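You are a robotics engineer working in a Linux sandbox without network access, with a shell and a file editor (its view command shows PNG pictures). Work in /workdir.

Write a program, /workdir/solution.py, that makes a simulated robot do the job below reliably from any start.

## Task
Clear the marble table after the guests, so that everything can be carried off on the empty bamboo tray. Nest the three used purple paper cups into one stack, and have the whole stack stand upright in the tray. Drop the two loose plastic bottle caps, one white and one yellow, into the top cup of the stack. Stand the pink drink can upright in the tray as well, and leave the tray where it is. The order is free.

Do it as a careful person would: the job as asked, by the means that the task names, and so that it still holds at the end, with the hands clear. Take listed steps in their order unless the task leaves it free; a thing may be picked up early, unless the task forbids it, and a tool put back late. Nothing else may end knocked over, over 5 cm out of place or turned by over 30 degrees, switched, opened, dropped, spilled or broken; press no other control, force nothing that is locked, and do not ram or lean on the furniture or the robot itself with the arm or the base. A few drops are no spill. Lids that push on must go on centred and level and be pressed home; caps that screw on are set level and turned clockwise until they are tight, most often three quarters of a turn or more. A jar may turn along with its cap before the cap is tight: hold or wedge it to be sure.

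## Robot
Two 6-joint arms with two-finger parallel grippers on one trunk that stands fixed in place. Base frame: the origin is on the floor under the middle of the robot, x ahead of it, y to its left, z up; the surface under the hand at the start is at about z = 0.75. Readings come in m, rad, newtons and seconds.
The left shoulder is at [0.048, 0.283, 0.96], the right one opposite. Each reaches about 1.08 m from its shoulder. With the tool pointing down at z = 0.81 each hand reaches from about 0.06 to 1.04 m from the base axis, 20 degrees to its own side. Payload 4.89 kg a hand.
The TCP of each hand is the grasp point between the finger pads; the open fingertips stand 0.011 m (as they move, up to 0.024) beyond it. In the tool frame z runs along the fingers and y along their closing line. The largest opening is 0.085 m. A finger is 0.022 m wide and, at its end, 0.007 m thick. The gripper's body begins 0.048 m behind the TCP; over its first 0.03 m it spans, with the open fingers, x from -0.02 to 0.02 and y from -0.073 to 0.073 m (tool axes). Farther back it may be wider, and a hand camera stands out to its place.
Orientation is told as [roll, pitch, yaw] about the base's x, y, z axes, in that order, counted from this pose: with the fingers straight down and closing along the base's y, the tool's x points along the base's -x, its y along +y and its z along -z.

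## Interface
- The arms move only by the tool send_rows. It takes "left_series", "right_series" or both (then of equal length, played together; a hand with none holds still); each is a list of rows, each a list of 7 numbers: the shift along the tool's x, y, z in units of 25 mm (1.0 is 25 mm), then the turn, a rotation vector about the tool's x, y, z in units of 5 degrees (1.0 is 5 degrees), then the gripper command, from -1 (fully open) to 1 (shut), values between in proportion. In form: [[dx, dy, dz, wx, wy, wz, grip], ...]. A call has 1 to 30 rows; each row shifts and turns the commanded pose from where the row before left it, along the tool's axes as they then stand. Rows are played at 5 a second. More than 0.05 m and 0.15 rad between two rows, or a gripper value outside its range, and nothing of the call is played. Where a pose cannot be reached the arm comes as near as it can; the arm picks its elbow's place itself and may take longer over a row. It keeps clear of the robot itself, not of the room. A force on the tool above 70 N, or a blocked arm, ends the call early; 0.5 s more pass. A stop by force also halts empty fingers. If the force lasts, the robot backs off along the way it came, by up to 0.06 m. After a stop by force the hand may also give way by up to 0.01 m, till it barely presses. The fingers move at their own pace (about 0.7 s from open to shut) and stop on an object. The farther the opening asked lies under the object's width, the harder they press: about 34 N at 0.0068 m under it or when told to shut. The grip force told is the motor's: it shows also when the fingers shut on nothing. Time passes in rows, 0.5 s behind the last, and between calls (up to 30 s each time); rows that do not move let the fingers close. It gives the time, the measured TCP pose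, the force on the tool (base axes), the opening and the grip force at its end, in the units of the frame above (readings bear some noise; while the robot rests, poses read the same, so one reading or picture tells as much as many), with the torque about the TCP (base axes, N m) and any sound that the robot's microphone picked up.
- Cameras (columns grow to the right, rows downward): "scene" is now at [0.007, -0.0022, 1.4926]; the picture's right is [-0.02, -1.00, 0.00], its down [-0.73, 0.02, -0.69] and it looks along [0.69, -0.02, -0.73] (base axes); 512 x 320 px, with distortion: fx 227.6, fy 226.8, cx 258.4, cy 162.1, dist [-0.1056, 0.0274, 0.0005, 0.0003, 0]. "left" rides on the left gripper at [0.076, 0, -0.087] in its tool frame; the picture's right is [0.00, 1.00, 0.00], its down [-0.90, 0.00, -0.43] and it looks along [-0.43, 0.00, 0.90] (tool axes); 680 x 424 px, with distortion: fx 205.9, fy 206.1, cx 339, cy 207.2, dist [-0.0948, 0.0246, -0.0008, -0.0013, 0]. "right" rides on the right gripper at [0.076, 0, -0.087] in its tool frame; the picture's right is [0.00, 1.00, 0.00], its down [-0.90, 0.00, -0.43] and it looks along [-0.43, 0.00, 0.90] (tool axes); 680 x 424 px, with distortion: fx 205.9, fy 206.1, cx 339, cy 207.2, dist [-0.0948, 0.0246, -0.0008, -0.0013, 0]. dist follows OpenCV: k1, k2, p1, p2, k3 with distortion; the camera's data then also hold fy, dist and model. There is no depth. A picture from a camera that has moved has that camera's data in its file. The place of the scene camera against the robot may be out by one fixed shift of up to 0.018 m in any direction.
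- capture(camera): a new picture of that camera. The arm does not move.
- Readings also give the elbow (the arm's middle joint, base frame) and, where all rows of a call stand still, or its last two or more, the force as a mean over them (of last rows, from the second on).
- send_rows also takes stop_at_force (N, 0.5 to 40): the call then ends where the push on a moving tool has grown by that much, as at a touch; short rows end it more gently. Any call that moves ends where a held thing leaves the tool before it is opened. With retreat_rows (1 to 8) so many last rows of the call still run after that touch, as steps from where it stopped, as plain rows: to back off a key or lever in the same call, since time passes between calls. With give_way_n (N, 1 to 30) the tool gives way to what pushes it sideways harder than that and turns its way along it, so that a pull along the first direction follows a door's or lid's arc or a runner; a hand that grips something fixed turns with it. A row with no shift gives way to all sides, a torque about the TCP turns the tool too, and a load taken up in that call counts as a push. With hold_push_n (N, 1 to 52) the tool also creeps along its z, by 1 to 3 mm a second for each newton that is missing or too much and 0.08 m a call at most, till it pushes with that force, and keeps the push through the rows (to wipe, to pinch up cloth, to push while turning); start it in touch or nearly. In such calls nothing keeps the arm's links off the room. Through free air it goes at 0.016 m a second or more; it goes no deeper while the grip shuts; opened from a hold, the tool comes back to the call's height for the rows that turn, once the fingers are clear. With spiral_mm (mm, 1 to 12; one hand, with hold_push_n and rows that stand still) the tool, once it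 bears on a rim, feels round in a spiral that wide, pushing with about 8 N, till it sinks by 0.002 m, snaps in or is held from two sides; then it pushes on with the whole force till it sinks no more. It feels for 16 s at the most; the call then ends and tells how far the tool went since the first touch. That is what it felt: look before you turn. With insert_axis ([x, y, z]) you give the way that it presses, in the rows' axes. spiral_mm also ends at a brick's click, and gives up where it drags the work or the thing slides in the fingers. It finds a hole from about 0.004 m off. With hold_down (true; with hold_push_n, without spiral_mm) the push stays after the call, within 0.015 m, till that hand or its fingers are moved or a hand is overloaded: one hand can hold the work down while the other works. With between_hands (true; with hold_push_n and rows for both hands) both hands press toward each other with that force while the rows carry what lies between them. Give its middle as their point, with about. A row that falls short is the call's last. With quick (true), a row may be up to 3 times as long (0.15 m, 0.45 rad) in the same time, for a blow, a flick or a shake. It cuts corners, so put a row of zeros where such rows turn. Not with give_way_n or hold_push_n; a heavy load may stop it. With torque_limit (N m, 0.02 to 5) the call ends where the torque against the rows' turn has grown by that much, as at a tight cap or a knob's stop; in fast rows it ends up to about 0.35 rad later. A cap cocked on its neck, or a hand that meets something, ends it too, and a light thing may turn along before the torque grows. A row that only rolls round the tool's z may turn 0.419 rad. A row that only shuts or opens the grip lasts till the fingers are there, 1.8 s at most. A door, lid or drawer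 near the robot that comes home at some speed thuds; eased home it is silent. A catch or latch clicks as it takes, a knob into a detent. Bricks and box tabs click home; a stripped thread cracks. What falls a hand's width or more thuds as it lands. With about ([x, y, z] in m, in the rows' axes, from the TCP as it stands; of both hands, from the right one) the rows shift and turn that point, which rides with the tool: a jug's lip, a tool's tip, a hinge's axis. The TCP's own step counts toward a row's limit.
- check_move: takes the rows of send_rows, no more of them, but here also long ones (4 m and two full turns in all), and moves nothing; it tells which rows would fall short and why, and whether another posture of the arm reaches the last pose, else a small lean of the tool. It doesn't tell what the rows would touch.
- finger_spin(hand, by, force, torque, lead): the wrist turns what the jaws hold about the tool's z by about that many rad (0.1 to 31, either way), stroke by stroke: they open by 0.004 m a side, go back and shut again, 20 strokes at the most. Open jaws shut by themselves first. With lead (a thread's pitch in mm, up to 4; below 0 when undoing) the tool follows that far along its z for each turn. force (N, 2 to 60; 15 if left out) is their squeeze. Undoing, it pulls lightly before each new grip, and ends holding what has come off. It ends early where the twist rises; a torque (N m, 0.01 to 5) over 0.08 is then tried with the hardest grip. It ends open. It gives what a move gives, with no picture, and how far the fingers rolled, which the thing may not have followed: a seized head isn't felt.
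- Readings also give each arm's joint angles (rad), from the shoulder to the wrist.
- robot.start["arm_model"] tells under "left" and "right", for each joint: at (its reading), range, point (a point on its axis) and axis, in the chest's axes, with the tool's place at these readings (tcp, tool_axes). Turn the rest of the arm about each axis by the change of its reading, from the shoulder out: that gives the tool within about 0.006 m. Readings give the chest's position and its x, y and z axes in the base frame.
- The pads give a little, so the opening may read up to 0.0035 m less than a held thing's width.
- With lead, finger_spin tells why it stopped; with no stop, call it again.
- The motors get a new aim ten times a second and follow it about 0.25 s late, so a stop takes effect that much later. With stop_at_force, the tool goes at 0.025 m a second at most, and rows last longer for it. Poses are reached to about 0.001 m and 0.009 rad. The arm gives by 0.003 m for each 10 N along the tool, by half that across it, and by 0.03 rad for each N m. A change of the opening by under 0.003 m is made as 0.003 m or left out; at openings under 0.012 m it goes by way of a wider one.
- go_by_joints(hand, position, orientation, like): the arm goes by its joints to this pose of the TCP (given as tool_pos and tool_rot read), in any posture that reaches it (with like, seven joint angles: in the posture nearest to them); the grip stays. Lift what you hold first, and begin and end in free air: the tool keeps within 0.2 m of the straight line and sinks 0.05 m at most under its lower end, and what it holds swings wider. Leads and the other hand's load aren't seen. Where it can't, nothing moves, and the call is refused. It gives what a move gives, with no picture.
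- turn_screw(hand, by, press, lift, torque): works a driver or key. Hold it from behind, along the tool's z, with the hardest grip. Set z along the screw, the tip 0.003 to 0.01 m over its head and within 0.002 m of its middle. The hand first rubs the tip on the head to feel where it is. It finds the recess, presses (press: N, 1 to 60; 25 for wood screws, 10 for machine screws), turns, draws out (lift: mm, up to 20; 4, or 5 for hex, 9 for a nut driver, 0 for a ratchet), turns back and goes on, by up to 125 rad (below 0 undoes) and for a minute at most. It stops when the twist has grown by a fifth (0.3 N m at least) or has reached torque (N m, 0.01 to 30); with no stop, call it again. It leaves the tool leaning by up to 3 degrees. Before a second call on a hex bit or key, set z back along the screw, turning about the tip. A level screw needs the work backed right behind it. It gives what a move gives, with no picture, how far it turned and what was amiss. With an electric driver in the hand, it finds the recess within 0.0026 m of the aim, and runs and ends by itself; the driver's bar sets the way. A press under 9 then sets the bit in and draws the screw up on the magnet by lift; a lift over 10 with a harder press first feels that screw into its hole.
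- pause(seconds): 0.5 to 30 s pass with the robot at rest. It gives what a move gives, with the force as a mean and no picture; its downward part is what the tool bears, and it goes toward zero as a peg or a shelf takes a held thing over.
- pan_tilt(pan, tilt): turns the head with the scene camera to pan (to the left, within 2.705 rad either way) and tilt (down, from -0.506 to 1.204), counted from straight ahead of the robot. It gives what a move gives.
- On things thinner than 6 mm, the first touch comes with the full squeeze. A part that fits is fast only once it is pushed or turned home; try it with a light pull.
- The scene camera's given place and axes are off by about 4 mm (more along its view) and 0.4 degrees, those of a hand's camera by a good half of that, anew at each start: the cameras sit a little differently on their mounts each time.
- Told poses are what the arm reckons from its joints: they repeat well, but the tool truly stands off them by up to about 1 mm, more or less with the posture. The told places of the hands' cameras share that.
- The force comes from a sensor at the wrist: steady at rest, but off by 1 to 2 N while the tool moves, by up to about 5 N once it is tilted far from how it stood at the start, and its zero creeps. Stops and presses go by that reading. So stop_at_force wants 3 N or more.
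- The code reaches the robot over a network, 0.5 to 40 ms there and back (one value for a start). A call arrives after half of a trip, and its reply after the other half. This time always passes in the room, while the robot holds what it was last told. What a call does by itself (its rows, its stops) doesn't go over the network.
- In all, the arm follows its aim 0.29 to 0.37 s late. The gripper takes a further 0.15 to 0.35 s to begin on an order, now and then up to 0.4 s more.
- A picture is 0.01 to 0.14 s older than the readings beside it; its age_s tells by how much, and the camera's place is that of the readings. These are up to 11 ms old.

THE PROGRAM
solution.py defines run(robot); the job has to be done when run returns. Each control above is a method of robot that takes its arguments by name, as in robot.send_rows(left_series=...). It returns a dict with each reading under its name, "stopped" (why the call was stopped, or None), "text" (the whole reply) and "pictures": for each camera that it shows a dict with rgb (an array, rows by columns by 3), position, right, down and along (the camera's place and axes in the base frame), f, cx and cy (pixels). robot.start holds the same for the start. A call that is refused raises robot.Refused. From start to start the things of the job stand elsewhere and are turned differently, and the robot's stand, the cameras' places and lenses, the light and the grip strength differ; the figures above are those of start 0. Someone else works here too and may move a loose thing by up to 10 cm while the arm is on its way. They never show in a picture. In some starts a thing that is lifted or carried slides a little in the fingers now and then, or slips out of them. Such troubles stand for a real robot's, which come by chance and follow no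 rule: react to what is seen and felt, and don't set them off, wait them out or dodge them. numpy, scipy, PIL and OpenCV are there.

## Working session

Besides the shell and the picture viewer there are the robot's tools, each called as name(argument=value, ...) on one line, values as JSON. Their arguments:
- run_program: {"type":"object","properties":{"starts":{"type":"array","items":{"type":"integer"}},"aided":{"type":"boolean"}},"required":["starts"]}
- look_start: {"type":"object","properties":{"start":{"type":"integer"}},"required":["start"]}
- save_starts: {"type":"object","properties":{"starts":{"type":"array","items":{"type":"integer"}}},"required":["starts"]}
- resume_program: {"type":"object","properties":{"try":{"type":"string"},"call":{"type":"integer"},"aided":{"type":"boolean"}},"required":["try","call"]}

Start 0 reads:
t: 0.0
left_tool_pos: [0.575, 0.2384, 1.1702]
left_tool_rot: [0.0, 0.0, -0.002]
left_ft_force: [0.0, 0.0, 0.0]
left_moment: [0.0, 0.0, 0.0]
left_finger_gap: 0.0852
left_grasp_force: 0.1
left_joint angles: [0.091, 0.091, 0.0, 1.407, 1.497, 1.571, 0.089]
left_elbow: [0.0979, 0.4099, 1.383]
right_tool_pos: [0.4938, -0.2649, 1.1927]
right_tool_rot: [0.0, 0.0, -0.002]
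right_ft_force: [0.0, 0.0, 0.0]
right_moment: [0.0, 0.0, 0.0]
right_finger_gap: 0.0852
right_grasp_force: 0.1
right_joint angles: [0.049, -0.112, 0.0, 1.55, 1.436, 1.571, 0.049]
right_elbow: [0.0121, -0.4149, 1.382]
chest position: [0.0001, -0.0001, 0.96]
chest axes: [[1.0, -0.0002, 0.0], [0.0002, 1.0, 0.0], [0.0, 0.0, 1.0]]
head pan, tilt: [-0.023, 0.815]
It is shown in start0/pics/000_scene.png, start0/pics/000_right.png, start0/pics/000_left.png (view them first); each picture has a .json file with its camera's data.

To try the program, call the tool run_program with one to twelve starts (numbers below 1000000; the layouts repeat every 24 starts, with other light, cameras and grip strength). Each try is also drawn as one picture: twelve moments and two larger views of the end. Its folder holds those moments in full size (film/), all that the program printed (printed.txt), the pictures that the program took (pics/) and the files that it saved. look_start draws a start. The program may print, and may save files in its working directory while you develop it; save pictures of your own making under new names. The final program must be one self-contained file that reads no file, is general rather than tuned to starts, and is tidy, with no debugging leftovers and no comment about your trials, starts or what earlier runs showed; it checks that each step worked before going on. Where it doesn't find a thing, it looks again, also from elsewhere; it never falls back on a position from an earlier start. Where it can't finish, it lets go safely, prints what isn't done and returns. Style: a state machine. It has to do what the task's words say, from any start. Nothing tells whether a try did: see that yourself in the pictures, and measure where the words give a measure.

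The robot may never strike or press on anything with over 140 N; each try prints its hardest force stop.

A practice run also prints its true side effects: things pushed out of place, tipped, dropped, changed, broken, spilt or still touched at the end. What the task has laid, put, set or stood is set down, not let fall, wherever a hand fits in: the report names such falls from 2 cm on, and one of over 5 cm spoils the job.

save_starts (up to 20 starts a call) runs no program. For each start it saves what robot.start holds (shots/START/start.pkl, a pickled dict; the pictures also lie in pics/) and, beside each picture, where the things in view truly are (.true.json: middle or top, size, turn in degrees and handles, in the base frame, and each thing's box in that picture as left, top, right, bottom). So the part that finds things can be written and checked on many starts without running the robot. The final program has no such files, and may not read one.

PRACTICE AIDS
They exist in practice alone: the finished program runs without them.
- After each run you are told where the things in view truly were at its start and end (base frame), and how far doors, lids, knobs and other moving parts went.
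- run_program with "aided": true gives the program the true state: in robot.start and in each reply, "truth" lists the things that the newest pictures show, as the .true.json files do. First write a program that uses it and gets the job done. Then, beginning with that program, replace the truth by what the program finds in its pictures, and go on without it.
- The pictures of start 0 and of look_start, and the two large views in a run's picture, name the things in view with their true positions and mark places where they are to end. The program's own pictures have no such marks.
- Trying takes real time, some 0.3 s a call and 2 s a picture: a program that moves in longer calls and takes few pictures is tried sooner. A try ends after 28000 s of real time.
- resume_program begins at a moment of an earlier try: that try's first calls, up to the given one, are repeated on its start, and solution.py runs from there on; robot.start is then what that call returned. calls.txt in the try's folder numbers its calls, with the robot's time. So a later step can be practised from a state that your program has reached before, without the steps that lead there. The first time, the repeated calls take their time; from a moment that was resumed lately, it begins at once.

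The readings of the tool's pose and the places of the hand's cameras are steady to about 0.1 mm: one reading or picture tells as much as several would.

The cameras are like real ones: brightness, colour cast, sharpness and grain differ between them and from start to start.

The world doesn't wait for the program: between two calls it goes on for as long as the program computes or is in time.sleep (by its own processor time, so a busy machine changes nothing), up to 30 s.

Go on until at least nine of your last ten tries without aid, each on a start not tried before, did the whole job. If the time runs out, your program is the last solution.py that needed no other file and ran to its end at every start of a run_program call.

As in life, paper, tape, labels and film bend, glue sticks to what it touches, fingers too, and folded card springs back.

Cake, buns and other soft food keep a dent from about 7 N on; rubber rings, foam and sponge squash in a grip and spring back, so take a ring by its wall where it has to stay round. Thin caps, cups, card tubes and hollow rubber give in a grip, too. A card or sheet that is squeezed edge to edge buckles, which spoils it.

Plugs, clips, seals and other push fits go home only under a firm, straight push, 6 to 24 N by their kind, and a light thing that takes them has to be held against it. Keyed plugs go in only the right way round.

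```bash
cd /workdir; ls -laR . | head -50; cat start0/pics/*.json; nproc; free -g; python3 -c "import cv2, scipy, numpy; print(cv2.__version__, scipy.__version__, numpy.__version__)"; pip list 2>/dev/null
```

```text
.:
total 16
drwxr-xr-x  4 agent agent 4096 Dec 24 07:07 .
drwxr-xr-x 22 root  root  4096 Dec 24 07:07 ..
drwxr-xr-x  2 agent agent 4096 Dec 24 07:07 pics
drwxr-xr-x  3 agent agent 4096 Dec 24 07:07 start0

./pics:
total 8
drwxr-xr-x 2 agent agent 4096 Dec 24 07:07 .
drwxr-xr-x 4 agent agent 4096 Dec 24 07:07 ..

./start0:
total 12
drwxr-xr-x 3 agent agent 4096 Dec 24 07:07 .
drwxr-xr-x 4 agent agent 4096 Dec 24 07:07 ..
drwxr-xr-x 2 agent agent 4096 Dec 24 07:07 pics

./start0/pics:
total 1040
drwxr-xr-x 2 agent agent   4096 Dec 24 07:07 .
drwxr-xr-x 3 agent agent   4096 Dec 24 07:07 ..
-rw-r--r-- 1 agent agent    271 Jan  1  1970 000_left.json
-rw-r--r-- 1 agent agent 436539 Jan  1  1970 000_left.png
-rw-r--r-- 1 agent agent    276 Jan  1  1970 000_right.json
-rw-r--r-- 1 agent agent 369370 Jan  1  1970 000_right.png
-rw-r--r-- 1 agent agent    275 Jan  1  1970 000_scene.json
-rw-r--r-- 1 agent agent 232362 Jan  1  1970 000_scene.png
{"position": [0.4993, 0.238, 1.2571], "right": [0.0013, 1.0, 0.0007], "down": [0.9024, -0.0015, 0.4309], "along": [0.4309, 0.0, -0.9024], "f": 205.9, "cx": 339.0, "cy": 207.2, "fy": 206.1, "dist": [-0.0948, 0.0246, -0.0008, -0.0013, 0], "model": "radial", "age_s": 0.097}{"position": [0.4184, -0.2649, 1.2801], "right": [0.0017, 1.0, 0.0009], "down": [0.9023, -0.0019, 0.4312], "along": [0.4312, 0.0001, -0.9023], "f": 205.9, "cx": 339.0, "cy": 207.2, "fy": 206.1, "dist": [-0.0948, 0.0246, -0.0008, -0.0013, 0], "model": "radial", "age_s": 0.074}{"position": [0.007, -0.0022, 1.4926], "right": [-0.0234, -0.9997, 0.0], "down": [-0.7276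, 0.017, -0.6858], "along": [0.6856, -0.016, -0.7278], "f": 227.6, "cx": 258.4, "cy": 162.1, "fy": 226.8, "dist": [-0.1056, 0.0274, 0.0005, 0.0003, 0], "model": "radial", "age_s": 0.098}2
               total        used        free      shared  buff/cache   available
Mem:               3           0           3           0           0           3
Swap:              0           0           0
4.12.0 1.16.1 2.3.5
```

View /workdir/start0/pics/000_scene.png

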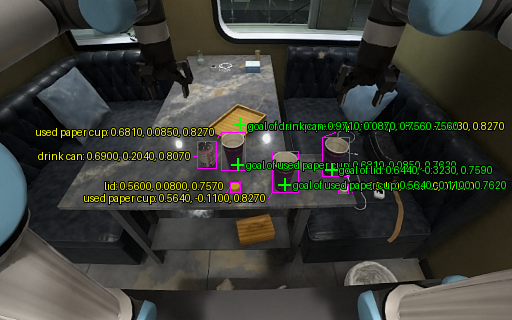

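View /workdir/start0/pics/000_right.png

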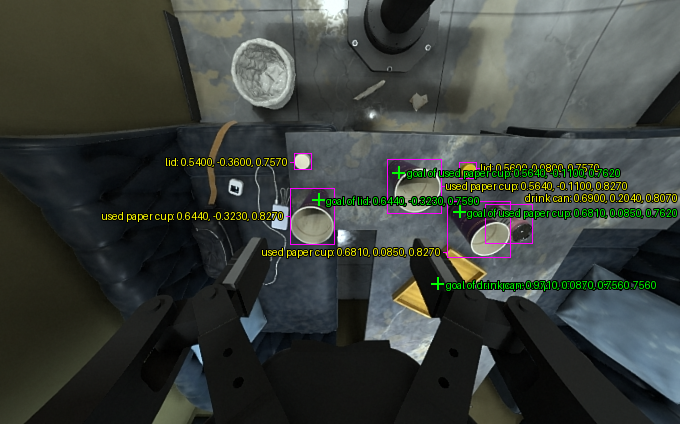

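View /workdir/start0/pics/000_left.png

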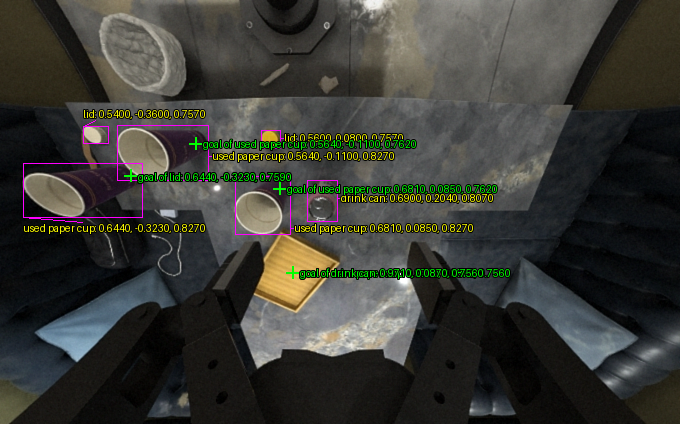

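save_starts(starts=[0,1,2,3,4,5,6,7,8,9,10,11,12,13,14,15,16,17,18,19])

```text
shots/0: start.pkl, pics/000_scene.true.json, pics/000_right.true.json, pics/000_left.true.json
shots/1: start.pkl, pics/000_scene.true.json, pics/000_right.true.json, pics/000_left.true.json
shots/2: start.pkl, pics/000_scene.true.json, pics/000_right.true.json, pics/000_left.true.json
shots/3: start.pkl, pics/000_scene.true.json, pics/000_right.true.json, pics/000_left.true.json
shots/4: start.pkl, pics/000_scene.true.json, pics/000_right.true.json, pics/000_left.true.json
shots/5: start.pkl, pics/000_scene.true.json, pics/000_right.true.json, pics/000_left.true.json
shots/6: start.pkl, pics/000_scene.true.json, pics/000_right.true.json, pics/000_left.true.json
shots/7: start.pkl, pics/000_scene.true.json, pics/000_right.true.json, pics/000_left.true.json
shots/8: start.pkl, pics/000_scene.true.json, pics/000_right.true.json, pics/000_left.true.json
shots/9: start.pkl, pics/000_scene.true.json, pics/000_right.true.json, pics/000_left.true.json
shots/10: start.pkl, pics/000_scene.true.json, pics/000_right.true.json, pics/000_left.true.json
shots/11: start.pkl, pics/000_scene.true.json, pics/000_right.true.json, pics/000_left.true.json
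shots/12: start.pkl, pics/000_scene.true.json, pics/000_right.true.json, pics/000_left.true.json
shots/13: start.pkl, pics/000_scene.true.json, pics/000_right.true.json, pics/000_left.true.json
shots/14: start.pkl, pics/000_scene.true.json, pics/000_right.true.json, pics/000_left.true.json
shots/15: start.pkl, pics/000_scene.true.json, pics/000_right.true.json, pics/000_left.true.json
shots/16: start.pkl, pics/000_scene.true.json, pics/000_right.true.json, pics/000_left.true.json
shots/17: start.pkl, pics/000_scene.true.json, pics/000_right.true.json, pics/000_left.true.json
shots/18: start.pkl, pics/000_scene.true.json, pics/000_right.true.json, pics/000_left.true.json
shots/19: start.pkl, pics/000_scene.true.json, pics/000_right.true.json, pics/000_left.true.json
```

```bash
cd /workdir; ls -R shots/0; cat shots/0/pics/*scene.true.json; echo; cat shots/0/pics/*left.true.json; python3 -c "
import pickle
d=pickle.load(open('shots/0/start.pkl','rb'))
for k,v in d.items():
    if k=='pictures':
        for c,p in v.items(): print(c,{a:(b.shape if a=='rgb' else b) for a,b in p.items()})
    else: print(k,repr(v))
"
```

```text
shots/0:
pics
start.pkl

shots/0/pics:
000_left.json
000_left.png
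000_left.true.json
000_right.json
000_right.png
000_right.true.json
000_scene.json
000_scene.png
000_scene.true.json
{"time_s": 0.0, "things": [{"name": "used paper cup", "centre": [0.681, 0.085, 0.827], "size": [0.093, 0.093, 0.155], "yaw": -107.0, "tilt": 0, "foot_top_z": [0.75, 0.905], "box": [221, 132, 245, 170]}, {"name": "cup near", "top": [0.564, -0.11, 0.759], "size": [0.041, 0.041], "yaw": -110.0}, {"name": "used paper cup", "centre": [0.644, -0.323, 0.827], "size": [0.093, 0.093, 0.155], "yaw": -50.0, "tilt": 0, "foot_top_z": [0.75, 0.905], "box": [322, 137, 349, 176]}, {"name": "cup far", "top": [0.681, 0.085, 0.759], "size": [0.041, 0.041], "yaw": -107.0}, {"name": "used paper cup", "centre": [0.564, -0.11, 0.827], "size": [0.093, 0.093, 0.155], "yaw": -110.0, "tilt": 0, "foot_top_z": [0.75, 0.905], "box": [272, 151, 298, 192]}, {"name": "bamboo tray", "top": [0.971, 0.087, 0.756], "size": [0.252, 0.172], "yaw": -34.0}, {"name": "lid", "centre": [0.54, -0.36, 0.757], "size": [0.041, 0.041, 0.015], "yaw": -90.0, "tilt": 0, "foot_top_z": [0.75, 0.765], "box": [338, 184, 348, 193]}, {"name": "cup right", "top": [0.644, -0.323, 0.759], "size": [0.041, 0.041], "yaw": -50.0}, {"name": "lid", "centre": [0.56, 0.08, 0.757], "size": [0.041, 0.041, 0.015], "yaw": -90.0, "tilt": 0, "foot_top_z": [0.75, 0.765], "box": [230, 182, 240, 192]}, {"name": "drink can", "centre": [0.69, 0.204, 0.807], "size": [0.066, 0.066, 0.115], "yaw": 118.0, "tilt": 0, "foot_top_z": [0.75, 0.865], "box": [197, 141, 216, 168]}]}
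{"time_s": 0.0, "things": [{"name": "used paper cup", "centre": [0.681, 0.085, 0.827], "size": [0.093, 0.093, 0.155], "yaw": -107.0, "tilt": 0, "foot_top_z": [0.75, 0.905], "box": [235, 176, 290, 234]}, {"name": "cup near", "top": [0.564, -0.11, 0.759], "size": [0.041, 0.041], "yaw": -110.0}, {"name": "used paper cup", "centre": [0.644, -0.323, 0.827], "size": [0.093, 0.093, 0.155], "yaw": -50.0, "tilt": 0, "foot_top_z": [0.75, 0.905], "box": [23, 163, 142, 217]}, {"name": "cup far", "top": [0.681, 0.085, 0.759], "size": [0.041, 0.041], "yaw": -107.0}, {"name": "used paper cup", "centre": [0.564, -0.11, 0.827], "size": [0.093, 0.093, 0.155], "yaw": -110.0, "tilt": 0, "foot_top_z": [0.75, 0.905], "box": [117, 125, 208, 180]}, {"name": "bamboo tray", "top": [0.971, 0.087, 0.756], "size": [0.252, 0.172], "yaw": -34.0}, {"name": "lid", "centre": [0.54, -0.36, 0.757], "size": [0.041, 0.041, 0.015], "yaw": -90.0, "tilt": 0, "foot_top_z": [0.75, 0.765], "box": [83, 126, 108, 143]}, {"name": "cup right", "top": [0.644, -0.323, 0.759], "size": [0.041, 0.041], "yaw": -50.0}, {"name": "lid", "centre": [0.56, 0.08, 0.757], "size": [0.041, 0.041, 0.015], "yaw": -90.0, "tilt": 0, "foot_top_z": [0.75, 0.765], "box": [261, 130, 280, 148]}, {"name": "drink can", "centre": [0.69, 0.204, 0.807], "size": [0.066, 0.066, 0.115], "yaw": 118.0, "tilt": 0, "foot_top_z": [0.75, 0.865], "box": [307, 180, 337, 221]}]}stopped None
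text 't: 0.0\nleft_tool_pos: [0.575, 0.2384, 1.1702]\nleft_tool_rot: [0.0, 0.0, -0.002]\nleft_ft_force: [0.0, 0.0, 0.0]\nleft_moment: [0.0, 0.0, 0.0]\nleft_finger_gap: 0.0852\nleft_grasp_force: 0.1\nleft_joint angles: [0.091, 0.091, 0.0, 1.407, 1.497, 1.571, 0.089]\nleft_elbow: [0.0979, 0.4099, 1.383]\nright_tool_pos: [0.4938, -0.2649, 1.1927]\nright_tool_rot: [0.0, 0.0, -0.002]\nright_ft_force: [0.0, 0.0, 0.0]\nright_moment: [0.0, 0.0, 0.0]\nright_finger_gap: 0.0852\nright_grasp_force: 0.1\nright_joint angles: [0.049, -0.112, 0.0, 1.55, 1.436, 1.571, 0.049]\nright_elbow: [0.0121, -0.4149, 1.382]\nchest position: [0.0001, -0.0001, 0.96]\nchest axes: [[1.0, -0.0002, 0.0], [0.0002, 1.0, 0.0], [0.0, 0.0, 1.0]]\nhead pan, tilt: [-0.023, 0.815]'
t 0.0
left_tool_pos [0.575, 0.2384, 1.1702]
left_tool_rot [0.0, 0.0, -0.002]
left_ft_force [0.0, 0.0, 0.0]
left_moment [0.0, 0.0, 0.0]
left_finger_gap 0.0852
left_grasp_force 0.1
left_joint angles [0.091, 0.091, 0.0, 1.407, 1.497, 1.571, 0.089]
left_elbow [0.0979, 0.4099, 1.383]
right_tool_pos [0.4938, -0.2649, 1.1927]
right_tool_rot [0.0, 0.0, -0.002]
right_ft_force [0.0, 0.0, 0.0]
right_moment [0.0, 0.0, 0.0]
right_finger_gap 0.0852
right_grasp_force 0.1
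right_joint angles [0.049, -0.112, 0.0, 1.55, 1.436, 1.571, 0.049]
right_elbow [0.0121, -0.4149, 1.382]
chest position [0.0001, -0.0001, 0.96]
chest axes [[1.0, -0.0002, 0.0], [0.0002, 1.0, 0.0], [0.0, 0.0, 1.0]]
head pan, tilt [-0.023, 0.815]
scene {'position': array([ 0.007 , -0.0022,  1.4926]), 'right': array([-0.0234, -0.9997,  0.    ]), 'down': array([-0.7276,  0.017 , -0.6858]), 'along': array([ 0.6856, -0.016 , -0.7278]), 'f': 227.6, 'cx': 258.4, 'cy': 162.1, 'fy': 226.8, 'dist': array([-0.1056,  0.0274,  0.0005,  0.0003,  0.    ]), 'model': 'radial', 'age_s': 0.098, 'rgb': (320, 512, 3)}
right {'position': array([ 0.4184, -0.2649,  1.2801]), 'right': array([1.7e-03, 1.0e+00, 9.0e-04]), 'down': array([ 0.9023, -0.0019,  0.4312]), 'along': array([ 4.312e-01,  1.000e-04, -9.023e-01]), 'f': 205.9, 'cx': 339.0, 'cy': 207.2, 'fy': 206.1, 'dist': array([-0.0948,  0.0246, -0.0008, -0.0013,  0.    ]), 'model': 'radial', 'age_s': 0.074, 'rgb': (424, 680, 3)}
left {'position': array([0.4993, 0.238 , 1.2571]), 'right': array([1.3e-03, 1.0e+00, 7.0e-04]), 'down': array([ 0.9024, -0.0015,  0.4309]), 'along': array([ 0.4309,  0.    , -0.9024]), 'f': 205.9, 'cx': 339.0, 'cy': 207.2, 'fy': 206.1, 'dist': array([-0.0948,  0.0246, -0.0008, -0.0013,  0.    ]), 'model': 'radial', 'age_s': 0.097, 'rgb': (424, 680, 3)}
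arm_model {'left': {'at': [0.09041, 0.09023, 0.0, 1.40656, 1.49697, 1.57045, 0.08954], 'range': [[-2.96706, 2.96706], [-1.65806, 1.95477], [0.0, 0.0], [0.03491, 2.86234], [-1.15192, 4.76475], [-2.96706, 2.96706], [-3.05433, 3.05433]], 'point': [[0.06, 0.42, 0.0], [0.0475, 0.2826, 0.0], [0.0475, 0.2826, 0.0], [0.0975, 0.4096, 0.4233], [0.4868, 0.3743, 0.4522], [0.4754, 0.2478, 0.4522], [0.575, 0.2387, 0.3523]], 'axis': [[0.0, 0.0, -1.0], [0.0903, 0.9959, 0.0], [0.0, 0.0, 0.0], [0.0903, 0.9959, 0.0], [-0.0903, -0.9959, 0.0], [0.9959, -0.0903, 0.0002], [-0.0001, 0.0004, 1.0]], 'slides': [False, False, False, False, False, False, False], 'tcp': [0.575, 0.2387, 0.2102], 'tool_axes': [[-1.0, 0.0008, -0.0001], [0.0008, 1.0, -0.0004], [0.0001, -0.0004, -1.0]]}, 'right': {'at': [0.04835, -0.1124, 0.0, 1.54933, 1.4371, 1.57097, 0.04957], 'range': [[-2.96706, 2.96706], [-1.65806, 1.95477], [0.0, 0.0], [0.03491, 2.86234], [-1.15192, 4.76475], [-2.96706, 2.96706], [-3.05433, 3.05433]], 'point': [[0.06, -0.42, 0.0], [0.0533, -0.2822, 0.0], [0.0533, -0.2822, 0.0], [0.012, -0.4153, 0.4223], [0.4001, -0.3965, 0.4746], [0.3939, -0.2697, 0.4746], [0.4939, -0.2649, 0.3746]], 'axis': [[0.0, 0.0, 1.0], [-0.0483, 0.9988, 0.0], [0.0, 0.0, 0.0], [-0.0483, 0.9988, 0.0], [0.0483, -0.9988, 0.0], [-0.9988, -0.0483, -0.0002], [0.0002, -0.0001, -1.0]], 'slides': [False, False, False, False, False, False, False], 'tcp': [0.4939, -0.2649, 0.2326], 'tool_axes': [[-1.0, 0.0012, -0.0002], [0.0012, 1.0, -0.0001], [0.0002, -0.0001, -1.0]]}}
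```

save_starts(starts=[20,21,22,23,24,25,26,27,28,29,30,31,32,33,34,35,36,37,38,39])

```text
shots/20: start.pkl, pics/000_scene.true.json, pics/000_right.true.json, pics/000_left.true.json
shots/21: start.pkl, pics/000_scene.true.json, pics/000_right.true.json, pics/000_left.true.json
shots/22: start.pkl, pics/000_scene.true.json, pics/000_right.true.json, pics/000_left.true.json
shots/23: start.pkl, pics/000_scene.true.json, pics/000_right.true.json, pics/000_left.true.json
shots/24: start.pkl, pics/000_scene.true.json, pics/000_right.true.json, pics/000_left.true.json
shots/25: start.pkl, pics/000_scene.true.json, pics/000_right.true.json, pics/000_left.true.json
shots/26: start.pkl, pics/000_scene.true.json, pics/000_right.true.json, pics/000_left.true.json
shots/27: start.pkl, pics/000_scene.true.json, pics/000_right.true.json, pics/000_left.true.json
shots/28: start.pkl, pics/000_scene.true.json, pics/000_right.true.json, pics/000_left.true.json
shots/29: start.pkl, pics/000_scene.true.json, pics/000_right.true.json, pics/000_left.true.json
shots/30: start.pkl, pics/000_scene.true.json, pics/000_right.true.json, pics/000_left.true.json
shots/31: start.pkl, pics/000_scene.true.json, pics/000_right.true.json, pics/000_left.true.json
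shots/32: start.pkl, pics/000_scene.true.json, pics/000_right.true.json, pics/000_left.true.json
shots/33: start.pkl, pics/000_scene.true.json, pics/000_right.true.json, pics/000_left.true.json
shots/34: start.pkl, pics/000_scene.true.json, pics/000_right.true.json, pics/000_left.true.json
shots/35: start.pkl, pics/000_scene.true.json, pics/000_right.true.json, pics/000_left.true.json
shots/36: start.pkl, pics/000_scene.true.json, pics/000_right.true.json, pics/000_left.true.json
shots/37: start.pkl, pics/000_scene.true.json, pics/000_right.true.json, pics/000_left.true.json
shots/38: start.pkl, pics/000_scene.true.json, pics/000_right.true.json, pics/000_left.true.json
shots/39: start.pkl, pics/000_scene.true.json, pics/000_right.true.json, pics/000_left.true.json
```

```bash
cd /workdir; cat > tools_show.py <<'EOF'
import json,glob,pickle,sys
import numpy as np
for s in range(40):
    d=pickle.load(open(f'shots/{s}/start.pkl','rb'))
    T={}
    for c in ['scene','left','right']:
        for t in json.load(open(f'shots/{s}/pics/000_{c}.true.json'))['things']:
            k=(t['name'],tuple(t.get('centre',t.get('top'))))
            T[k]=t
    print(s,'L',d['left_tool_pos'],'R',d['right_tool_pos'],d['head pan, tilt'], d['chest position'])
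    for k,t in T.items():
        if k[0].startswith('cup '): continue
        print('    ',k,t['size'],t['yaw'],t.get('foot_top_z'))
EOF
python3 tools_show.py | head -210
```

```text
0 L [0.575, 0.2384, 1.1702] R [0.4938, -0.2649, 1.1927] [-0.023, 0.815] [0.0001, -0.0001, 0.96]
     ('used paper cup', (0.681, 0.085, 0.827)) [0.093, 0.093, 0.155] -107.0 [0.75, 0.905]
     ('used paper cup', (0.644, -0.323, 0.827)) [0.093, 0.093, 0.155] -50.0 [0.75, 0.905]
     ('used paper cup', (0.564, -0.11, 0.827)) [0.093, 0.093, 0.155] -110.0 [0.75, 0.905]
     ('bamboo tray', (0.971, 0.087, 0.756)) [0.252, 0.172] -34.0 None
     ('lid', (0.54, -0.36, 0.757)) [0.041, 0.041, 0.015] -90.0 [0.75, 0.765]
     ('lid', (0.56, 0.08, 0.757)) [0.041, 0.041, 0.015] -90.0 [0.75, 0.765]
     ('drink can', (0.69, 0.204, 0.807)) [0.066, 0.066, 0.115] 118.0 [0.75, 0.865]
1 L [0.524, 0.1995, 1.1941] R [0.5273, -0.1896, 1.1226] [0.182, 0.885] [0.0001, -0.0002, 0.9601]
     ('used paper cup', (0.602, 0.078, 0.827)) [0.093, 0.093, 0.155] 131.0 [0.75, 0.905]
     ('used paper cup', (0.746, -0.27, 0.827)) [0.093, 0.093, 0.155] -30.0 [0.75, 0.905]
     ('used paper cup', (0.627, -0.102, 0.827)) [0.093, 0.093, 0.155] -19.0 [0.75, 0.905]
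     ('bamboo tray', (0.866, 0.21, 0.756)) [0.252, 0.172] 83.0 None
     ('lid', (0.547, -0.25, 0.757)) [0.041, 0.041, 0.015] -90.0 [0.75, 0.765]
     ('lid', (0.567, 0.19, 0.757)) [0.041, 0.041, 0.015] -90.0 [0.75, 0.765]
     ('drink can', (0.597, 0.382, 0.807)) [0.066, 0.066, 0.115] -30.0 [0.75, 0.865]
2 L [0.4662, 0.0889, 1.1981] R [0.4804, -0.2886, 1.1905] [0.056, 0.899] [-0.0, -0.0001, 0.9601]
     ('used paper cup', (0.401, -0.039, 0.827)) [0.093, 0.093, 0.155] 158.0 [0.75, 0.905]
     ('used paper cup', (0.549, -0.352, 0.827)) [0.093, 0.093, 0.155] 37.0 [0.75, 0.905]
     ('used paper cup', (0.52, -0.204, 0.827)) [0.093, 0.093, 0.155] -35.0 [0.75, 0.905]
     ('bamboo tray', (0.965, 0.041, 0.756)) [0.252, 0.172] -22.0 None
     ('lid', (0.39, -0.351, 0.757)) [0.041, 0.041, 0.015] -90.0 [0.75, 0.765]
     ('lid', (0.41, 0.089, 0.757)) [0.041, 0.041, 0.015] -90.0 [0.75, 0.765]
     ('drink can', (0.36, 0.331, 0.807)) [0.066, 0.066, 0.115] -52.0 [0.75, 0.865]
3 L [0.5427, 0.141, 1.1583] R [0.6356, -0.3607, 1.139] [-0.101, 0.969] [-0.0, 0.0001, 0.9601]
     ('used paper cup', (0.694, 0.217, 0.827)) [0.093, 0.093, 0.155] -68.0 [0.75, 0.905]
     ('used paper cup', (0.591, -0.338, 0.827)) [0.093, 0.093, 0.155] -152.0 [0.75, 0.905]
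     ('used paper cup', (0.656, -0.196, 0.827)) [0.093, 0.093, 0.155] 72.0 [0.75, 0.905]
     ('bamboo tray', (0.965, 0.105, 0.756)) [0.252, 0.172] 50.0 None
     ('lid', (0.496, -0.35, 0.757)) [0.041, 0.041, 0.015] -90.0 [0.75, 0.765]
     ('lid', (0.516, 0.09, 0.757)) [0.041, 0.041, 0.015] -90.0 [0.75, 0.765]
     ('drink can', (0.508, 0.248, 0.807)) [0.066, 0.066, 0.115] 51.0 [0.75, 0.865]
4 L [0.5812, 0.1993, 1.1271] R [0.4496, -0.1514, 1.2076] [0.333, 0.836] [-0.0001, 0.0001, 0.9601]
     ('used paper cup', (0.617, 0.22, 0.827)) [0.093, 0.093, 0.155] -125.0 [0.75, 0.905]
     ('used paper cup', (0.688, -0.289, 0.827)) [0.093, 0.093, 0.155] -110.0 [0.75, 0.905]
     ('used paper cup', (0.605, -0.103, 0.827)) [0.093, 0.093, 0.155] 140.0 [0.75, 0.905]
     ('bamboo tray', (0.988, 0.044, 0.756)) [0.252, 0.172] 24.0 None
     ('lid', (0.497, -0.25, 0.757)) [0.041, 0.041, 0.015] -90.0 [0.75, 0.765]
     ('lid', (0.517, 0.19, 0.757)) [0.041, 0.041, 0.015] -90.0 [0.75, 0.765]
     ('drink can', (0.551, 0.523, 0.807)) [0.066, 0.066, 0.115] 77.0 [0.75, 0.865]
5 L [0.4364, 0.1857, 1.2257] R [0.4859, -0.28, 1.2231] [-0.077, 0.75] [0.0001, 0.0, 0.9599]
     ('used paper cup', (0.563, 0.113, 0.827)) [0.093, 0.093, 0.155] 166.0 [0.75, 0.905]
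     ('used paper cup', (0.536, -0.239, 0.827)) [0.093, 0.093, 0.155] 31.0 [0.75, 0.905]
     ('used paper cup', (0.621, -0.069, 0.827)) [0.093, 0.093, 0.155] -59.0 [0.75, 0.905]
     ('bamboo tray', (1.006, -0.048, 0.756)) [0.252, 0.172] 128.0 None
     ('lid', (0.44, -0.313, 0.757)) [0.041, 0.041, 0.015] -90.0 [0.75, 0.765]
     ('lid', (0.46, 0.127, 0.757)) [0.041, 0.041, 0.015] -90.0 [0.75, 0.765]
     ('drink can', (0.597, 0.328, 0.807)) [0.066, 0.066, 0.115] 81.0 [0.75, 0.865]
6 L [0.5211, 0.2066, 1.1663] R [0.5582, -0.3518, 1.18] [0.152, 0.944] [-0.0001, 0.0001, 0.96]
     ('used paper cup', (0.713, 0.123, 0.827)) [0.093, 0.093, 0.155] 19.0 [0.75, 0.905]
     ('used paper cup', (0.656, -0.311, 0.827)) [0.093, 0.093, 0.155] 70.0 [0.75, 0.905]
     ('used paper cup', (0.69, -0.088, 0.827)) [0.093, 0.093, 0.155] 174.0 [0.75, 0.905]
     ('bamboo tray', (1.008, -0.031, 0.756)) [0.252, 0.172] 139.0 None
     ('lid', (0.515, -0.35, 0.757)) [0.041, 0.041, 0.015] -90.0 [0.75, 0.765]
     ('lid', (0.535, 0.09, 0.757)) [0.041, 0.041, 0.015] -90.0 [0.75, 0.765]
     ('drink can', (0.745, 0.29, 0.807)) [0.066, 0.066, 0.115] -30.0 [0.75, 0.865]
7 L [0.5911, 0.2456, 1.1204] R [0.5584, -0.3415, 1.1688] [-0.194, 0.672] [0.0002, -0.0, 0.96]
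     ('used paper cup', (0.724, 0.023, 0.827)) [0.093, 0.093, 0.155] -59.0 [0.75, 0.905]
     ('used paper cup', (0.67, -0.33, 0.827)) [0.093, 0.093, 0.155] 15.0 [0.75, 0.905]
     ('used paper cup', (0.673, -0.124, 0.827)) [0.093, 0.093, 0.155] -126.0 [0.75, 0.905]
     ('bamboo tray', (0.842, 0.23, 0.756)) [0.252, 0.172] 179.0 None
     ('lid', (0.54, -0.338, 0.757)) [0.041, 0.041, 0.015] -90.0 [0.75, 0.765]
     ('lid', (0.56, 0.102, 0.757)) [0.041, 0.041, 0.015] -90.0 [0.75, 0.765]
     ('drink can', (0.611, 0.205, 0.807)) [0.066, 0.066, 0.115] 76.0 [0.75, 0.865]
     ('bamboo tray', (0.842, 0.23, 0.763)) [0.276, 0.196, 0.027] -180.0 [0.75, 0.777]
8 L [0.5937, 0.373, 1.1835] R [0.5341, -0.17, 1.1173] [0.346, 0.808] [0.0, -0.0001, 0.9599]
     ('used paper cup', (0.77, 0.3, 0.827)) [0.093, 0.093, 0.155] -161.0 [0.75, 0.905]
     ('used paper cup', (0.643, -0.101, 0.827)) [0.093, 0.093, 0.155] -62.0 [0.75, 0.905]
     ('used paper cup', (0.77, 0.055, 0.827)) [0.093, 0.093, 0.155] -31.0 [0.75, 0.905]
     ('bamboo tray', (1.05, 0.118, 0.756)) [0.252, 0.172] -149.0 None
     ('lid', (0.551, -0.25, 0.757)) [0.041, 0.041, 0.015] -90.0 [0.75, 0.765]
     ('lid', (0.571, 0.19, 0.757)) [0.041, 0.041, 0.015] -90.0 [0.75, 0.765]
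     ('drink can', (0.564, 0.464, 0.807)) [0.066, 0.066, 0.115] 91.0 [0.75, 0.865]
9 L [0.5375, 0.1592, 1.1327] R [0.5203, -0.2084, 1.1594] [-0.162, 0.922] [0.0, -0.0001, 0.96]
     ('used paper cup', (0.778, 0.092, 0.827)) [0.093, 0.093, 0.155] -41.0 [0.75, 0.905]
     ('used paper cup', (0.727, -0.319, 0.827)) [0.093, 0.093, 0.155] -48.0 [0.75, 0.905]
     ('used paper cup', (0.641, -0.074, 0.827)) [0.093, 0.093, 0.155] 115.0 [0.75, 0.905]
     ('bamboo tray', (1.015, 0.037, 0.756)) [0.252, 0.172] -84.0 None
     ('lid', (0.59, -0.352, 0.757)) [0.041, 0.041, 0.015] -90.0 [0.75, 0.765]
     ('lid', (0.61, 0.088, 0.757)) [0.041, 0.041, 0.015] -90.0 [0.75, 0.765]
     ('drink can', (0.651, 0.289, 0.807)) [0.066, 0.066, 0.115] 43.0 [0.75, 0.865]
10 L [0.5274, 0.3806, 1.1213] R [0.4683, -0.0764, 1.1347] [0.232, 0.836] [-0.0001, 0.0, 0.9597]
     ('used paper cup', (0.727, 0.418, 0.827)) [0.093, 0.093, 0.155] 29.0 [0.75, 0.905]
     ('used paper cup', (0.667, -0.182, 0.827)) [0.093, 0.093, 0.155] 64.0 [0.75, 0.905]
     ('used paper cup', (0.644, 0.042, 0.827)) [0.093, 0.093, 0.155] -32.0 [0.75, 0.905]
     ('bamboo tray', (0.887, 0.187, 0.756)) [0.252, 0.172] -20.0 None
     ('lid', (0.54, -0.221, 0.757)) [0.041, 0.041, 0.015] -90.0 [0.75, 0.765]
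     ('lid', (0.56, 0.219, 0.757)) [0.041, 0.041, 0.015] -90.0 [0.75, 0.765]
     ('drink can', (0.605, 0.379, 0.807)) [0.066, 0.066, 0.115] -103.0 [0.75, 0.865]
11 L [0.5347, 0.1683, 1.1511] R [0.5156, -0.2979, 1.214] [-0.173, 0.719] [0.0, -0.0001, 0.96]
     ('used paper cup', (0.736, 0.03, 0.827)) [0.093, 0.093, 0.155] 114.0 [0.75, 0.905]
     ('used paper cup', (0.803, -0.334, 0.827)) [0.093, 0.093, 0.155] 31.0 [0.75, 0.905]
     ('used paper cup', (0.761, -0.139, 0.827)) [0.093, 0.093, 0.155] -114.0 [0.75, 0.905]
     ('bamboo tray', (1.014, 0.259, 0.756)) [0.252, 0.172] 159.0 None
     ('lid', (0.675, -0.3, 0.757)) [0.041, 0.041, 0.015] -90.0 [0.75, 0.765]
     ('lid', (0.695, 0.14, 0.757)) [0.041, 0.041, 0.015] -90.0 [0.75, 0.765]
     ('drink can', (0.775, 0.332, 0.807)) [0.066, 0.066, 0.115] 99.0 [0.75, 0.865]
12 L [0.5906, 0.2855, 1.1692] R [0.5559, -0.2518, 1.1221] [0.073, 0.951] [-0.0001, -0.0001, 0.9601]
     ('used paper cup', (0.632, 0.106, 0.827)) [0.093, 0.093, 0.155] 106.0 [0.75, 0.905]
     ('used paper cup', (0.668, -0.32, 0.827)) [0.093, 0.093, 0.155] -102.0 [0.75, 0.905]
     ('used paper cup', (0.694, -0.131, 0.827)) [0.093, 0.093, 0.155] -19.0 [0.75, 0.905]
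     ('bamboo tray', (0.927, 0.197, 0.756)) [0.252, 0.172] -151.0 None
     ('lid', (0.514, -0.35, 0.757)) [0.041, 0.041, 0.015] -90.0 [0.75, 0.765]
     ('lid', (0.534, 0.09, 0.757)) [0.041, 0.041, 0.015] -90.0 [0.75, 0.765]
     ('drink can', (0.624, 0.411, 0.807)) [0.066, 0.066, 0.115] -51.0 [0.75, 0.865]
13 L [0.5139, 0.2244, 1.1595] R [0.4525, -0.1421, 1.2211] [0.291, 0.827] [-0.0001, -0.0, 0.96]
     ('used paper cup', (0.708, 0.17, 0.827)) [0.093, 0.093, 0.155] -120.0 [0.75, 0.905]
     ('used paper cup', (0.606, -0.153, 0.827)) [0.093, 0.093, 0.155] 26.0 [0.75, 0.905]
     ('used paper cup', (0.594, 0.007, 0.827)) [0.093, 0.093, 0.155] -97.0 [0.75, 0.905]
     ('bamboo tray', (0.902, 0.189, 0.756)) [0.252, 0.172] 81.0 None
     ('lid', (0.504, -0.3, 0.757)) [0.041, 0.041, 0.015] -90.0 [0.75, 0.765]
     ('lid', (0.524, 0.14, 0.757)) [0.041, 0.041, 0.015] -90.0 [0.75, 0.765]
     ('drink can', (0.593, 0.467, 0.807)) [0.066, 0.066, 0.115] 139.0 [0.75, 0.865]
14 L [0.458, 0.1236, 1.1792] R [0.5493, -0.2842, 1.157] [-0.204, 0.799] [0.0001, 0.0, 0.9602]
     ('used paper cup', (0.723, 0.261, 0.827)) [0.093, 0.093, 0.155] 44.0 [0.75, 0.905]
     ('used paper cup', (0.574, -0.265, 0.827)) [0.093, 0.093, 0.155] -23.0 [0.75, 0.905]
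     ('used paper cup', (0.725, -0.138, 0.827)) [0.093, 0.093, 0.155] 159.0 [0.75, 0.905]
     ('bamboo tray', (1.014, 0.028, 0.756)) [0.252, 0.172] -74.0 None
     ('lid', (0.54, -0.384, 0.757)) [0.041, 0.041, 0.015] -90.0 [0.75, 0.765]
     ('lid', (0.56, 0.056, 0.757)) [0.041, 0.041, 0.015] -90.0 [0.75, 0.765]
     ('drink can', (0.573, 0.216, 0.807)) [0.066, 0.066, 0.115] 168.0 [0.75, 0.865]
15 L [0.5459, 0.1287, 1.1447] R [0.5688, -0.2959, 1.192] [0.171, 0.918] [-0.0001, -0.0001, 0.96]
     ('used paper cup', (0.65, -0.013, 0.827)) [0.093, 0.093, 0.155] 89.0 [0.75, 0.905]
     ('used paper cup', (0.742, -0.287, 0.827)) [0.093, 0.093, 0.155] 94.0 [0.75, 0.905]
     ('used paper cup', (0.785, -0.113, 0.827)) [0.093, 0.093, 0.155] 98.0 [0.75, 0.905]
     ('bamboo tray', (1.045, 0.122, 0.756)) [0.252, 0.172] -120.0 None
     ('lid', (0.59, -0.346, 0.757)) [0.041, 0.041, 0.015] -90.0 [0.75, 0.765]
     ('lid', (0.61, 0.094, 0.757)) [0.041, 0.041, 0.015] -90.0 [0.75, 0.765]
     ('drink can', (0.751, 0.259, 0.807)) [0.066, 0.066, 0.115] 73.0 [0.75, 0.865]
16 L [0.5026, 0.2485, 1.2098] R [0.5756, -0.1503, 1.1395] [0.056, 0.677] [-0.0001, 0.0001, 0.9601]
     ('used paper cup', (0.643, 0.185, 0.827)) [0.093, 0.093, 0.155] -130.0 [0.75, 0.905]
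     ('used paper cup', (0.683, -0.23, 0.827)) [0.093, 0.093, 0.155] 52.0 [0.75, 0.905]
     ('used paper cup', (0.57, -0.053, 0.827)) [0.093, 0.093, 0.155] -137.0 [0.75, 0.905]
     ('bamboo tray', (1.05, 0.208, 0.756)) [0.252, 0.172] -95.0 None
     ('lid', (0.494, -0.25, 0.757)) [0.041, 0.041, 0.015] -90.0 [0.75, 0.765]
     ('lid', (0.514, 0.19, 0.757)) [0.041, 0.041, 0.015] -90.0 [0.75, 0.765]
     ('drink can', (0.645, 0.43, 0.807)) [0.066, 0.066, 0.115] -83.0 [0.75, 0.865]
17 L [0.5271, 0.1899, 1.1732] R [0.5168, -0.2171, 1.1522] [-0.183, 0.85] [0.0001, 0.0002, 0.96]
     ('used paper cup', (0.655, 0.171, 0.827)) [0.093, 0.093, 0.155] -36.0 [0.75, 0.905]
     ('used paper cup', (0.593, -0.225, 0.827)) [0.093, 0.093, 0.155] -20.0 [0.75, 0.905]
     ('used paper cup', (0.607, -0.067, 0.827)) [0.093, 0.093, 0.155] -123.0 [0.75, 0.905]
     ('bamboo tray', (0.967, 0.053, 0.756)) [0.252, 0.172] -180.0 None
     ('lid', (0.486, -0.3, 0.757)) [0.041, 0.041, 0.015] -90.0 [0.75, 0.765]
     ('lid', (0.506, 0.14, 0.757)) [0.041, 0.041, 0.015] -90.0 [0.75, 0.765]
     ('drink can', (0.553, 0.318, 0.807)) [0.066, 0.066, 0.115] 88.0 [0.75, 0.865]
18 L [0.488, 0.2768, 1.1964] R [0.5391, -0.1555, 1.1242] [-0.03, 0.716] [-0.0001, 0.0001, 0.96]
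     ('used paper cup', (0.608, 0.236, 0.827)) [0.093, 0.093, 0.155] 146.0 [0.75, 0.905]
     ('used paper cup', (0.723, -0.342, 0.827)) [0.093, 0.093, 0.155] 102.0 [0.75, 0.905]
     ('used paper cup', (0.597, -0.017, 0.827)) [0.093, 0.093, 0.155] 93.0 [0.75, 0.905]
     ('bamboo tray', (1.008, 0.223, 0.756)) [0.252, 0.172] 36.0 None
     ('lid', (0.59, -0.317, 0.757)) [0.041, 0.041, 0.015] -90.0 [0.75, 0.765]
     ('lid', (0.61, 0.123, 0.757)) [0.041, 0.041, 0.015] -90.0 [0.75, 0.765]
     ('drink can', (0.562, 0.47, 0.807)) [0.066, 0.066, 0.115] 116.0 [0.75, 0.865]
19 L [0.5425, 0.1415, 1.15] R [0.5225, -0.2029, 1.1622] [-0.126, 0.621] [-0.0, -0.0001, 0.9599]
     ('used paper cup', (0.772, 0.256, 0.827)) [0.093, 0.093, 0.155] -58.0 [0.75, 0.905]
     ('used paper cup', (0.701, -0.3, 0.827)) [0.093, 0.093, 0.155] 150.0 [0.75, 0.905]
     ('used paper cup', (0.724, -0.1, 0.827)) [0.093, 0.093, 0.155] -1.0 [0.75, 0.905]
     ('bamboo tray', (1.056, -0.007, 0.756)) [0.252, 0.172] 38.0 None
     ('lid', (0.59, -0.36, 0.757)) [0.041, 0.041, 0.015] -90.0 [0.75, 0.765]
     ('lid', (0.61, 0.08, 0.757)) [0.041, 0.041, 0.015] -90.0 [0.75, 0.765]
     ('drink can', (0.711, 0.037, 0.807)) [0.066, 0.066, 0.115] 17.0 [0.75, 0.865]
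20 L [0.5337, 0.1723, 1.1451] R [0.4962, -0.2602, 1.2145] [0.04, 0.607] [0.0, -0.0002, 0.9599]
     ('used paper cup', (0.763, 0.112, 0.827)) [0.093, 0.093, 0.155] 135.0 [0.75, 0.905]
     ('used paper cup', (0.673, -0.353, 0.827)) [0.093, 0.093, 0.155] 110.0 [0.75, 0.905]
     ('used paper cup', (0.659, -0.051, 0.827)) [0.093, 0.093, 0.155] -178.0 [0.75, 0.905]
     ('bamboo tray', (1.028, 0.231, 0.756)) [0.252, 0.172] -35.0 None
     ('lid', (0.549, -0.3, 0.757)) [0.041, 0.041, 0.015] -90.0 [0.75, 0.765]
     ('lid', (0.569, 0.14, 0.757)) [0.041, 0.041, 0.015] -90.0 [0.75, 0.765]
     ('drink can', (0.64, 0.482, 0.807)) [0.066, 0.066, 0.115] 59.0 [0.75, 0.865]
21 L [0.5894, 0.2837, 1.1665] R [0.5016, -0.2493, 1.1258] [-0.148, 0.862] [-0.0001, 0.0001, 0.9599]
     ('used paper cup', (0.637, 0.086, 0.827)) [0.093, 0.093, 0.155] -11.0 [0.75, 0.905]
     ('used paper cup', (0.628, -0.347, 0.827)) [0.093, 0.093, 0.155] 126.0 [0.75, 0.905]
     ('used paper cup', (0.643, -0.121, 0.827)) [0.093, 0.093, 0.155] -93.0 [0.75, 0.905]
     ('bamboo tray', (1.062, 0.284, 0.756)) [0.252, 0.172] -109.0 None
     ('lid', (0.54, -0.239, 0.757)) [0.041, 0.041, 0.015] -90.0 [0.75, 0.765]
     ('lid', (0.56, 0.201, 0.757)) [0.041, 0.041, 0.015] -90.0 [0.75, 0.765]
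     ('drink can', (0.583, 0.436, 0.807)) [0.066, 0.066, 0.115] 75.0 [0.75, 0.865]
22 L [0.5376, 0.1584, 1.1544] R [0.5936, -0.3129, 1.1671] [0.166, 0.742] [-0.0001, 0.0, 0.9598]
     ('used paper cup', (0.648, 0.094, 0.827)) [0.093, 0.093, 0.155] -143.0 [0.75, 0.905]
     ('used paper cup', (0.658, -0.309, 0.827)) [0.093, 0.093, 0.155] 14.0 [0.75, 0.905]
     ('used paper cup', (0.565, -0.065, 0.827)) [0.093, 0.093, 0.155] -166.0 [0.75, 0.905]
     ('bamboo tray', (0.976, 0.028, 0.756)) [0.252, 0.172] -109.0 None
     ('lid', (0.503, -0.3, 0.757)) [0.041, 0.041, 0.015] -90.0 [0.75, 0.765]
     ('lid', (0.523, 0.14, 0.757)) [0.041, 0.041, 0.015] -90.0 [0.75, 0.765]
     ('drink can', (0.709, 0.401, 0.807)) [0.066, 0.066, 0.115] -28.0 [0.75, 0.865]
23 L [0.5414, 0.1447, 1.1519] R [0.5196, -0.2097, 1.1176] [-0.103, 0.932] [0.0, -0.0002, 0.9599]
     ('used paper cup', (0.718, 0.042, 0.827)) [0.093, 0.093, 0.155] -98.0 [0.75, 0.905]
     ('used paper cup', (0.582, -0.191, 0.827)) [0.093, 0.093, 0.155] -170.0 [0.75, 0.905]
     ('used paper cup', (0.738, -0.147, 0.827)) [0.093, 0.093, 0.155] 20.0 [0.75, 0.905]
     ('bamboo tray', (0.945, 0.2, 0.756)) [0.252, 0.172] 8.0 None
     ('lid', (0.541, -0.35, 0.757)) [0.041, 0.041, 0.015] -90.0 [0.75, 0.765]
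     ('lid', (0.561, 0.09, 0.757)) [0.041, 0.041, 0.015] -90.0 [0.75, 0.765]
     ('drink can', (0.664, 0.192, 0.807)) [0.066, 0.066, 0.115] 4.0 [0.75, 0.865]
24 L [0.5578, 0.2119, 1.1436] R [0.5071, -0.2394, 1.1603] [0.131, 0.934] [0.0001, -0.0001, 0.9598]
     ('used paper cup', (0.681, 0.085, 0.827)) [0.093, 0.093, 0.155] -107.0 [0.75, 0.905]
     ('used paper cup', (0.644, -0.323, 0.827)) [0.093, 0.093, 0.155] -50.0 [0.75, 0.905]
     ('used paper cup', (0.564, -0.11, 0.827)) [0.093, 0.093, 0.155] -110.0 [0.75, 0.905]
     ('bamboo tray', (0.971, 0.087, 0.756)) [0.252, 0.172] -34.0 None
     ('lid', (0.54, -0.36, 0.757)) [0.041, 0.041, 0.015] -90.0 [0.75, 0.765]
     ('lid', (0.56, 0.08, 0.757)) [0.041, 0.041, 0.015] -90.0 [0.75, 0.765]
     ('drink can', (0.69, 0.204, 0.807)) [0.066, 0.066, 0.115] 118.0 [0.75, 0.865]
25 L [0.5239, 0.1997, 1.1373] R [0.5218, -0.2055, 1.1248] [0.086, 0.766] [0.0, 0.0002, 0.9599]
     ('used paper cup', (0.602, 0.078, 0.827)) [0.093, 0.093, 0.155] 131.0 [0.75, 0.905]
     ('used paper cup', (0.746, -0.27, 0.827)) [0.093, 0.093, 0.155] -30.0 [0.75, 0.905]
     ('used paper cup', (0.627, -0.102, 0.827)) [0.093, 0.093, 0.155] -19.0 [0.75, 0.905]
     ('bamboo tray', (0.866, 0.21, 0.756)) [0.252, 0.172] 83.0 None
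     ('lid', (0.547, -0.25, 0.757)) [0.041, 0.041, 0.015] -90.0 [0.75, 0.765]
     ('lid', (0.567, 0.19, 0.757)) [0.041, 0.041, 0.015] -90.0 [0.75, 0.765]
     ('drink can', (0.597, 0.382, 0.807)) [0.066, 0.066, 0.115] -30.0 [0.75, 0.865]
26 L [0.454, 0.1375, 1.1876] R [0.4897, -0.2729, 1.1457] [0.113, 0.808] [-0.0, -0.0, 0.9601]Exception ignored on flushing sys.stdout:
BrokenPipeError: [Errno 32] Broken pipe
```

```bash
cd /workdir; mkdir -p v; python3 -c "
import cv2, numpy as np, pickle
def L(s,c): return pickle.load(open(f'shots/{s}/start.pkl','rb'))['pictures'][c]['rgb'][:,:,::-1]
ims=[L(s,'scene') for s in range(12)]
cv2.imwrite('v/a.png',np.vstack([np.hstack(ims[i*3:i*3+3]) for i in range(4)]))
ims=[L(s,'left') for s in range(6)]
cv2.imwrite('v/b.png',np.vstack([np.hstack(ims[i*2:i*2+2]) for i in range(3)]))
cv2.imwrite('v/c.png',cv2.resize(L(0,'scene')[80:230,130:400],None,fx=5,fy=5,interpolation=cv2.INTER_CUBIC))
"
```

```text
(no output)
```

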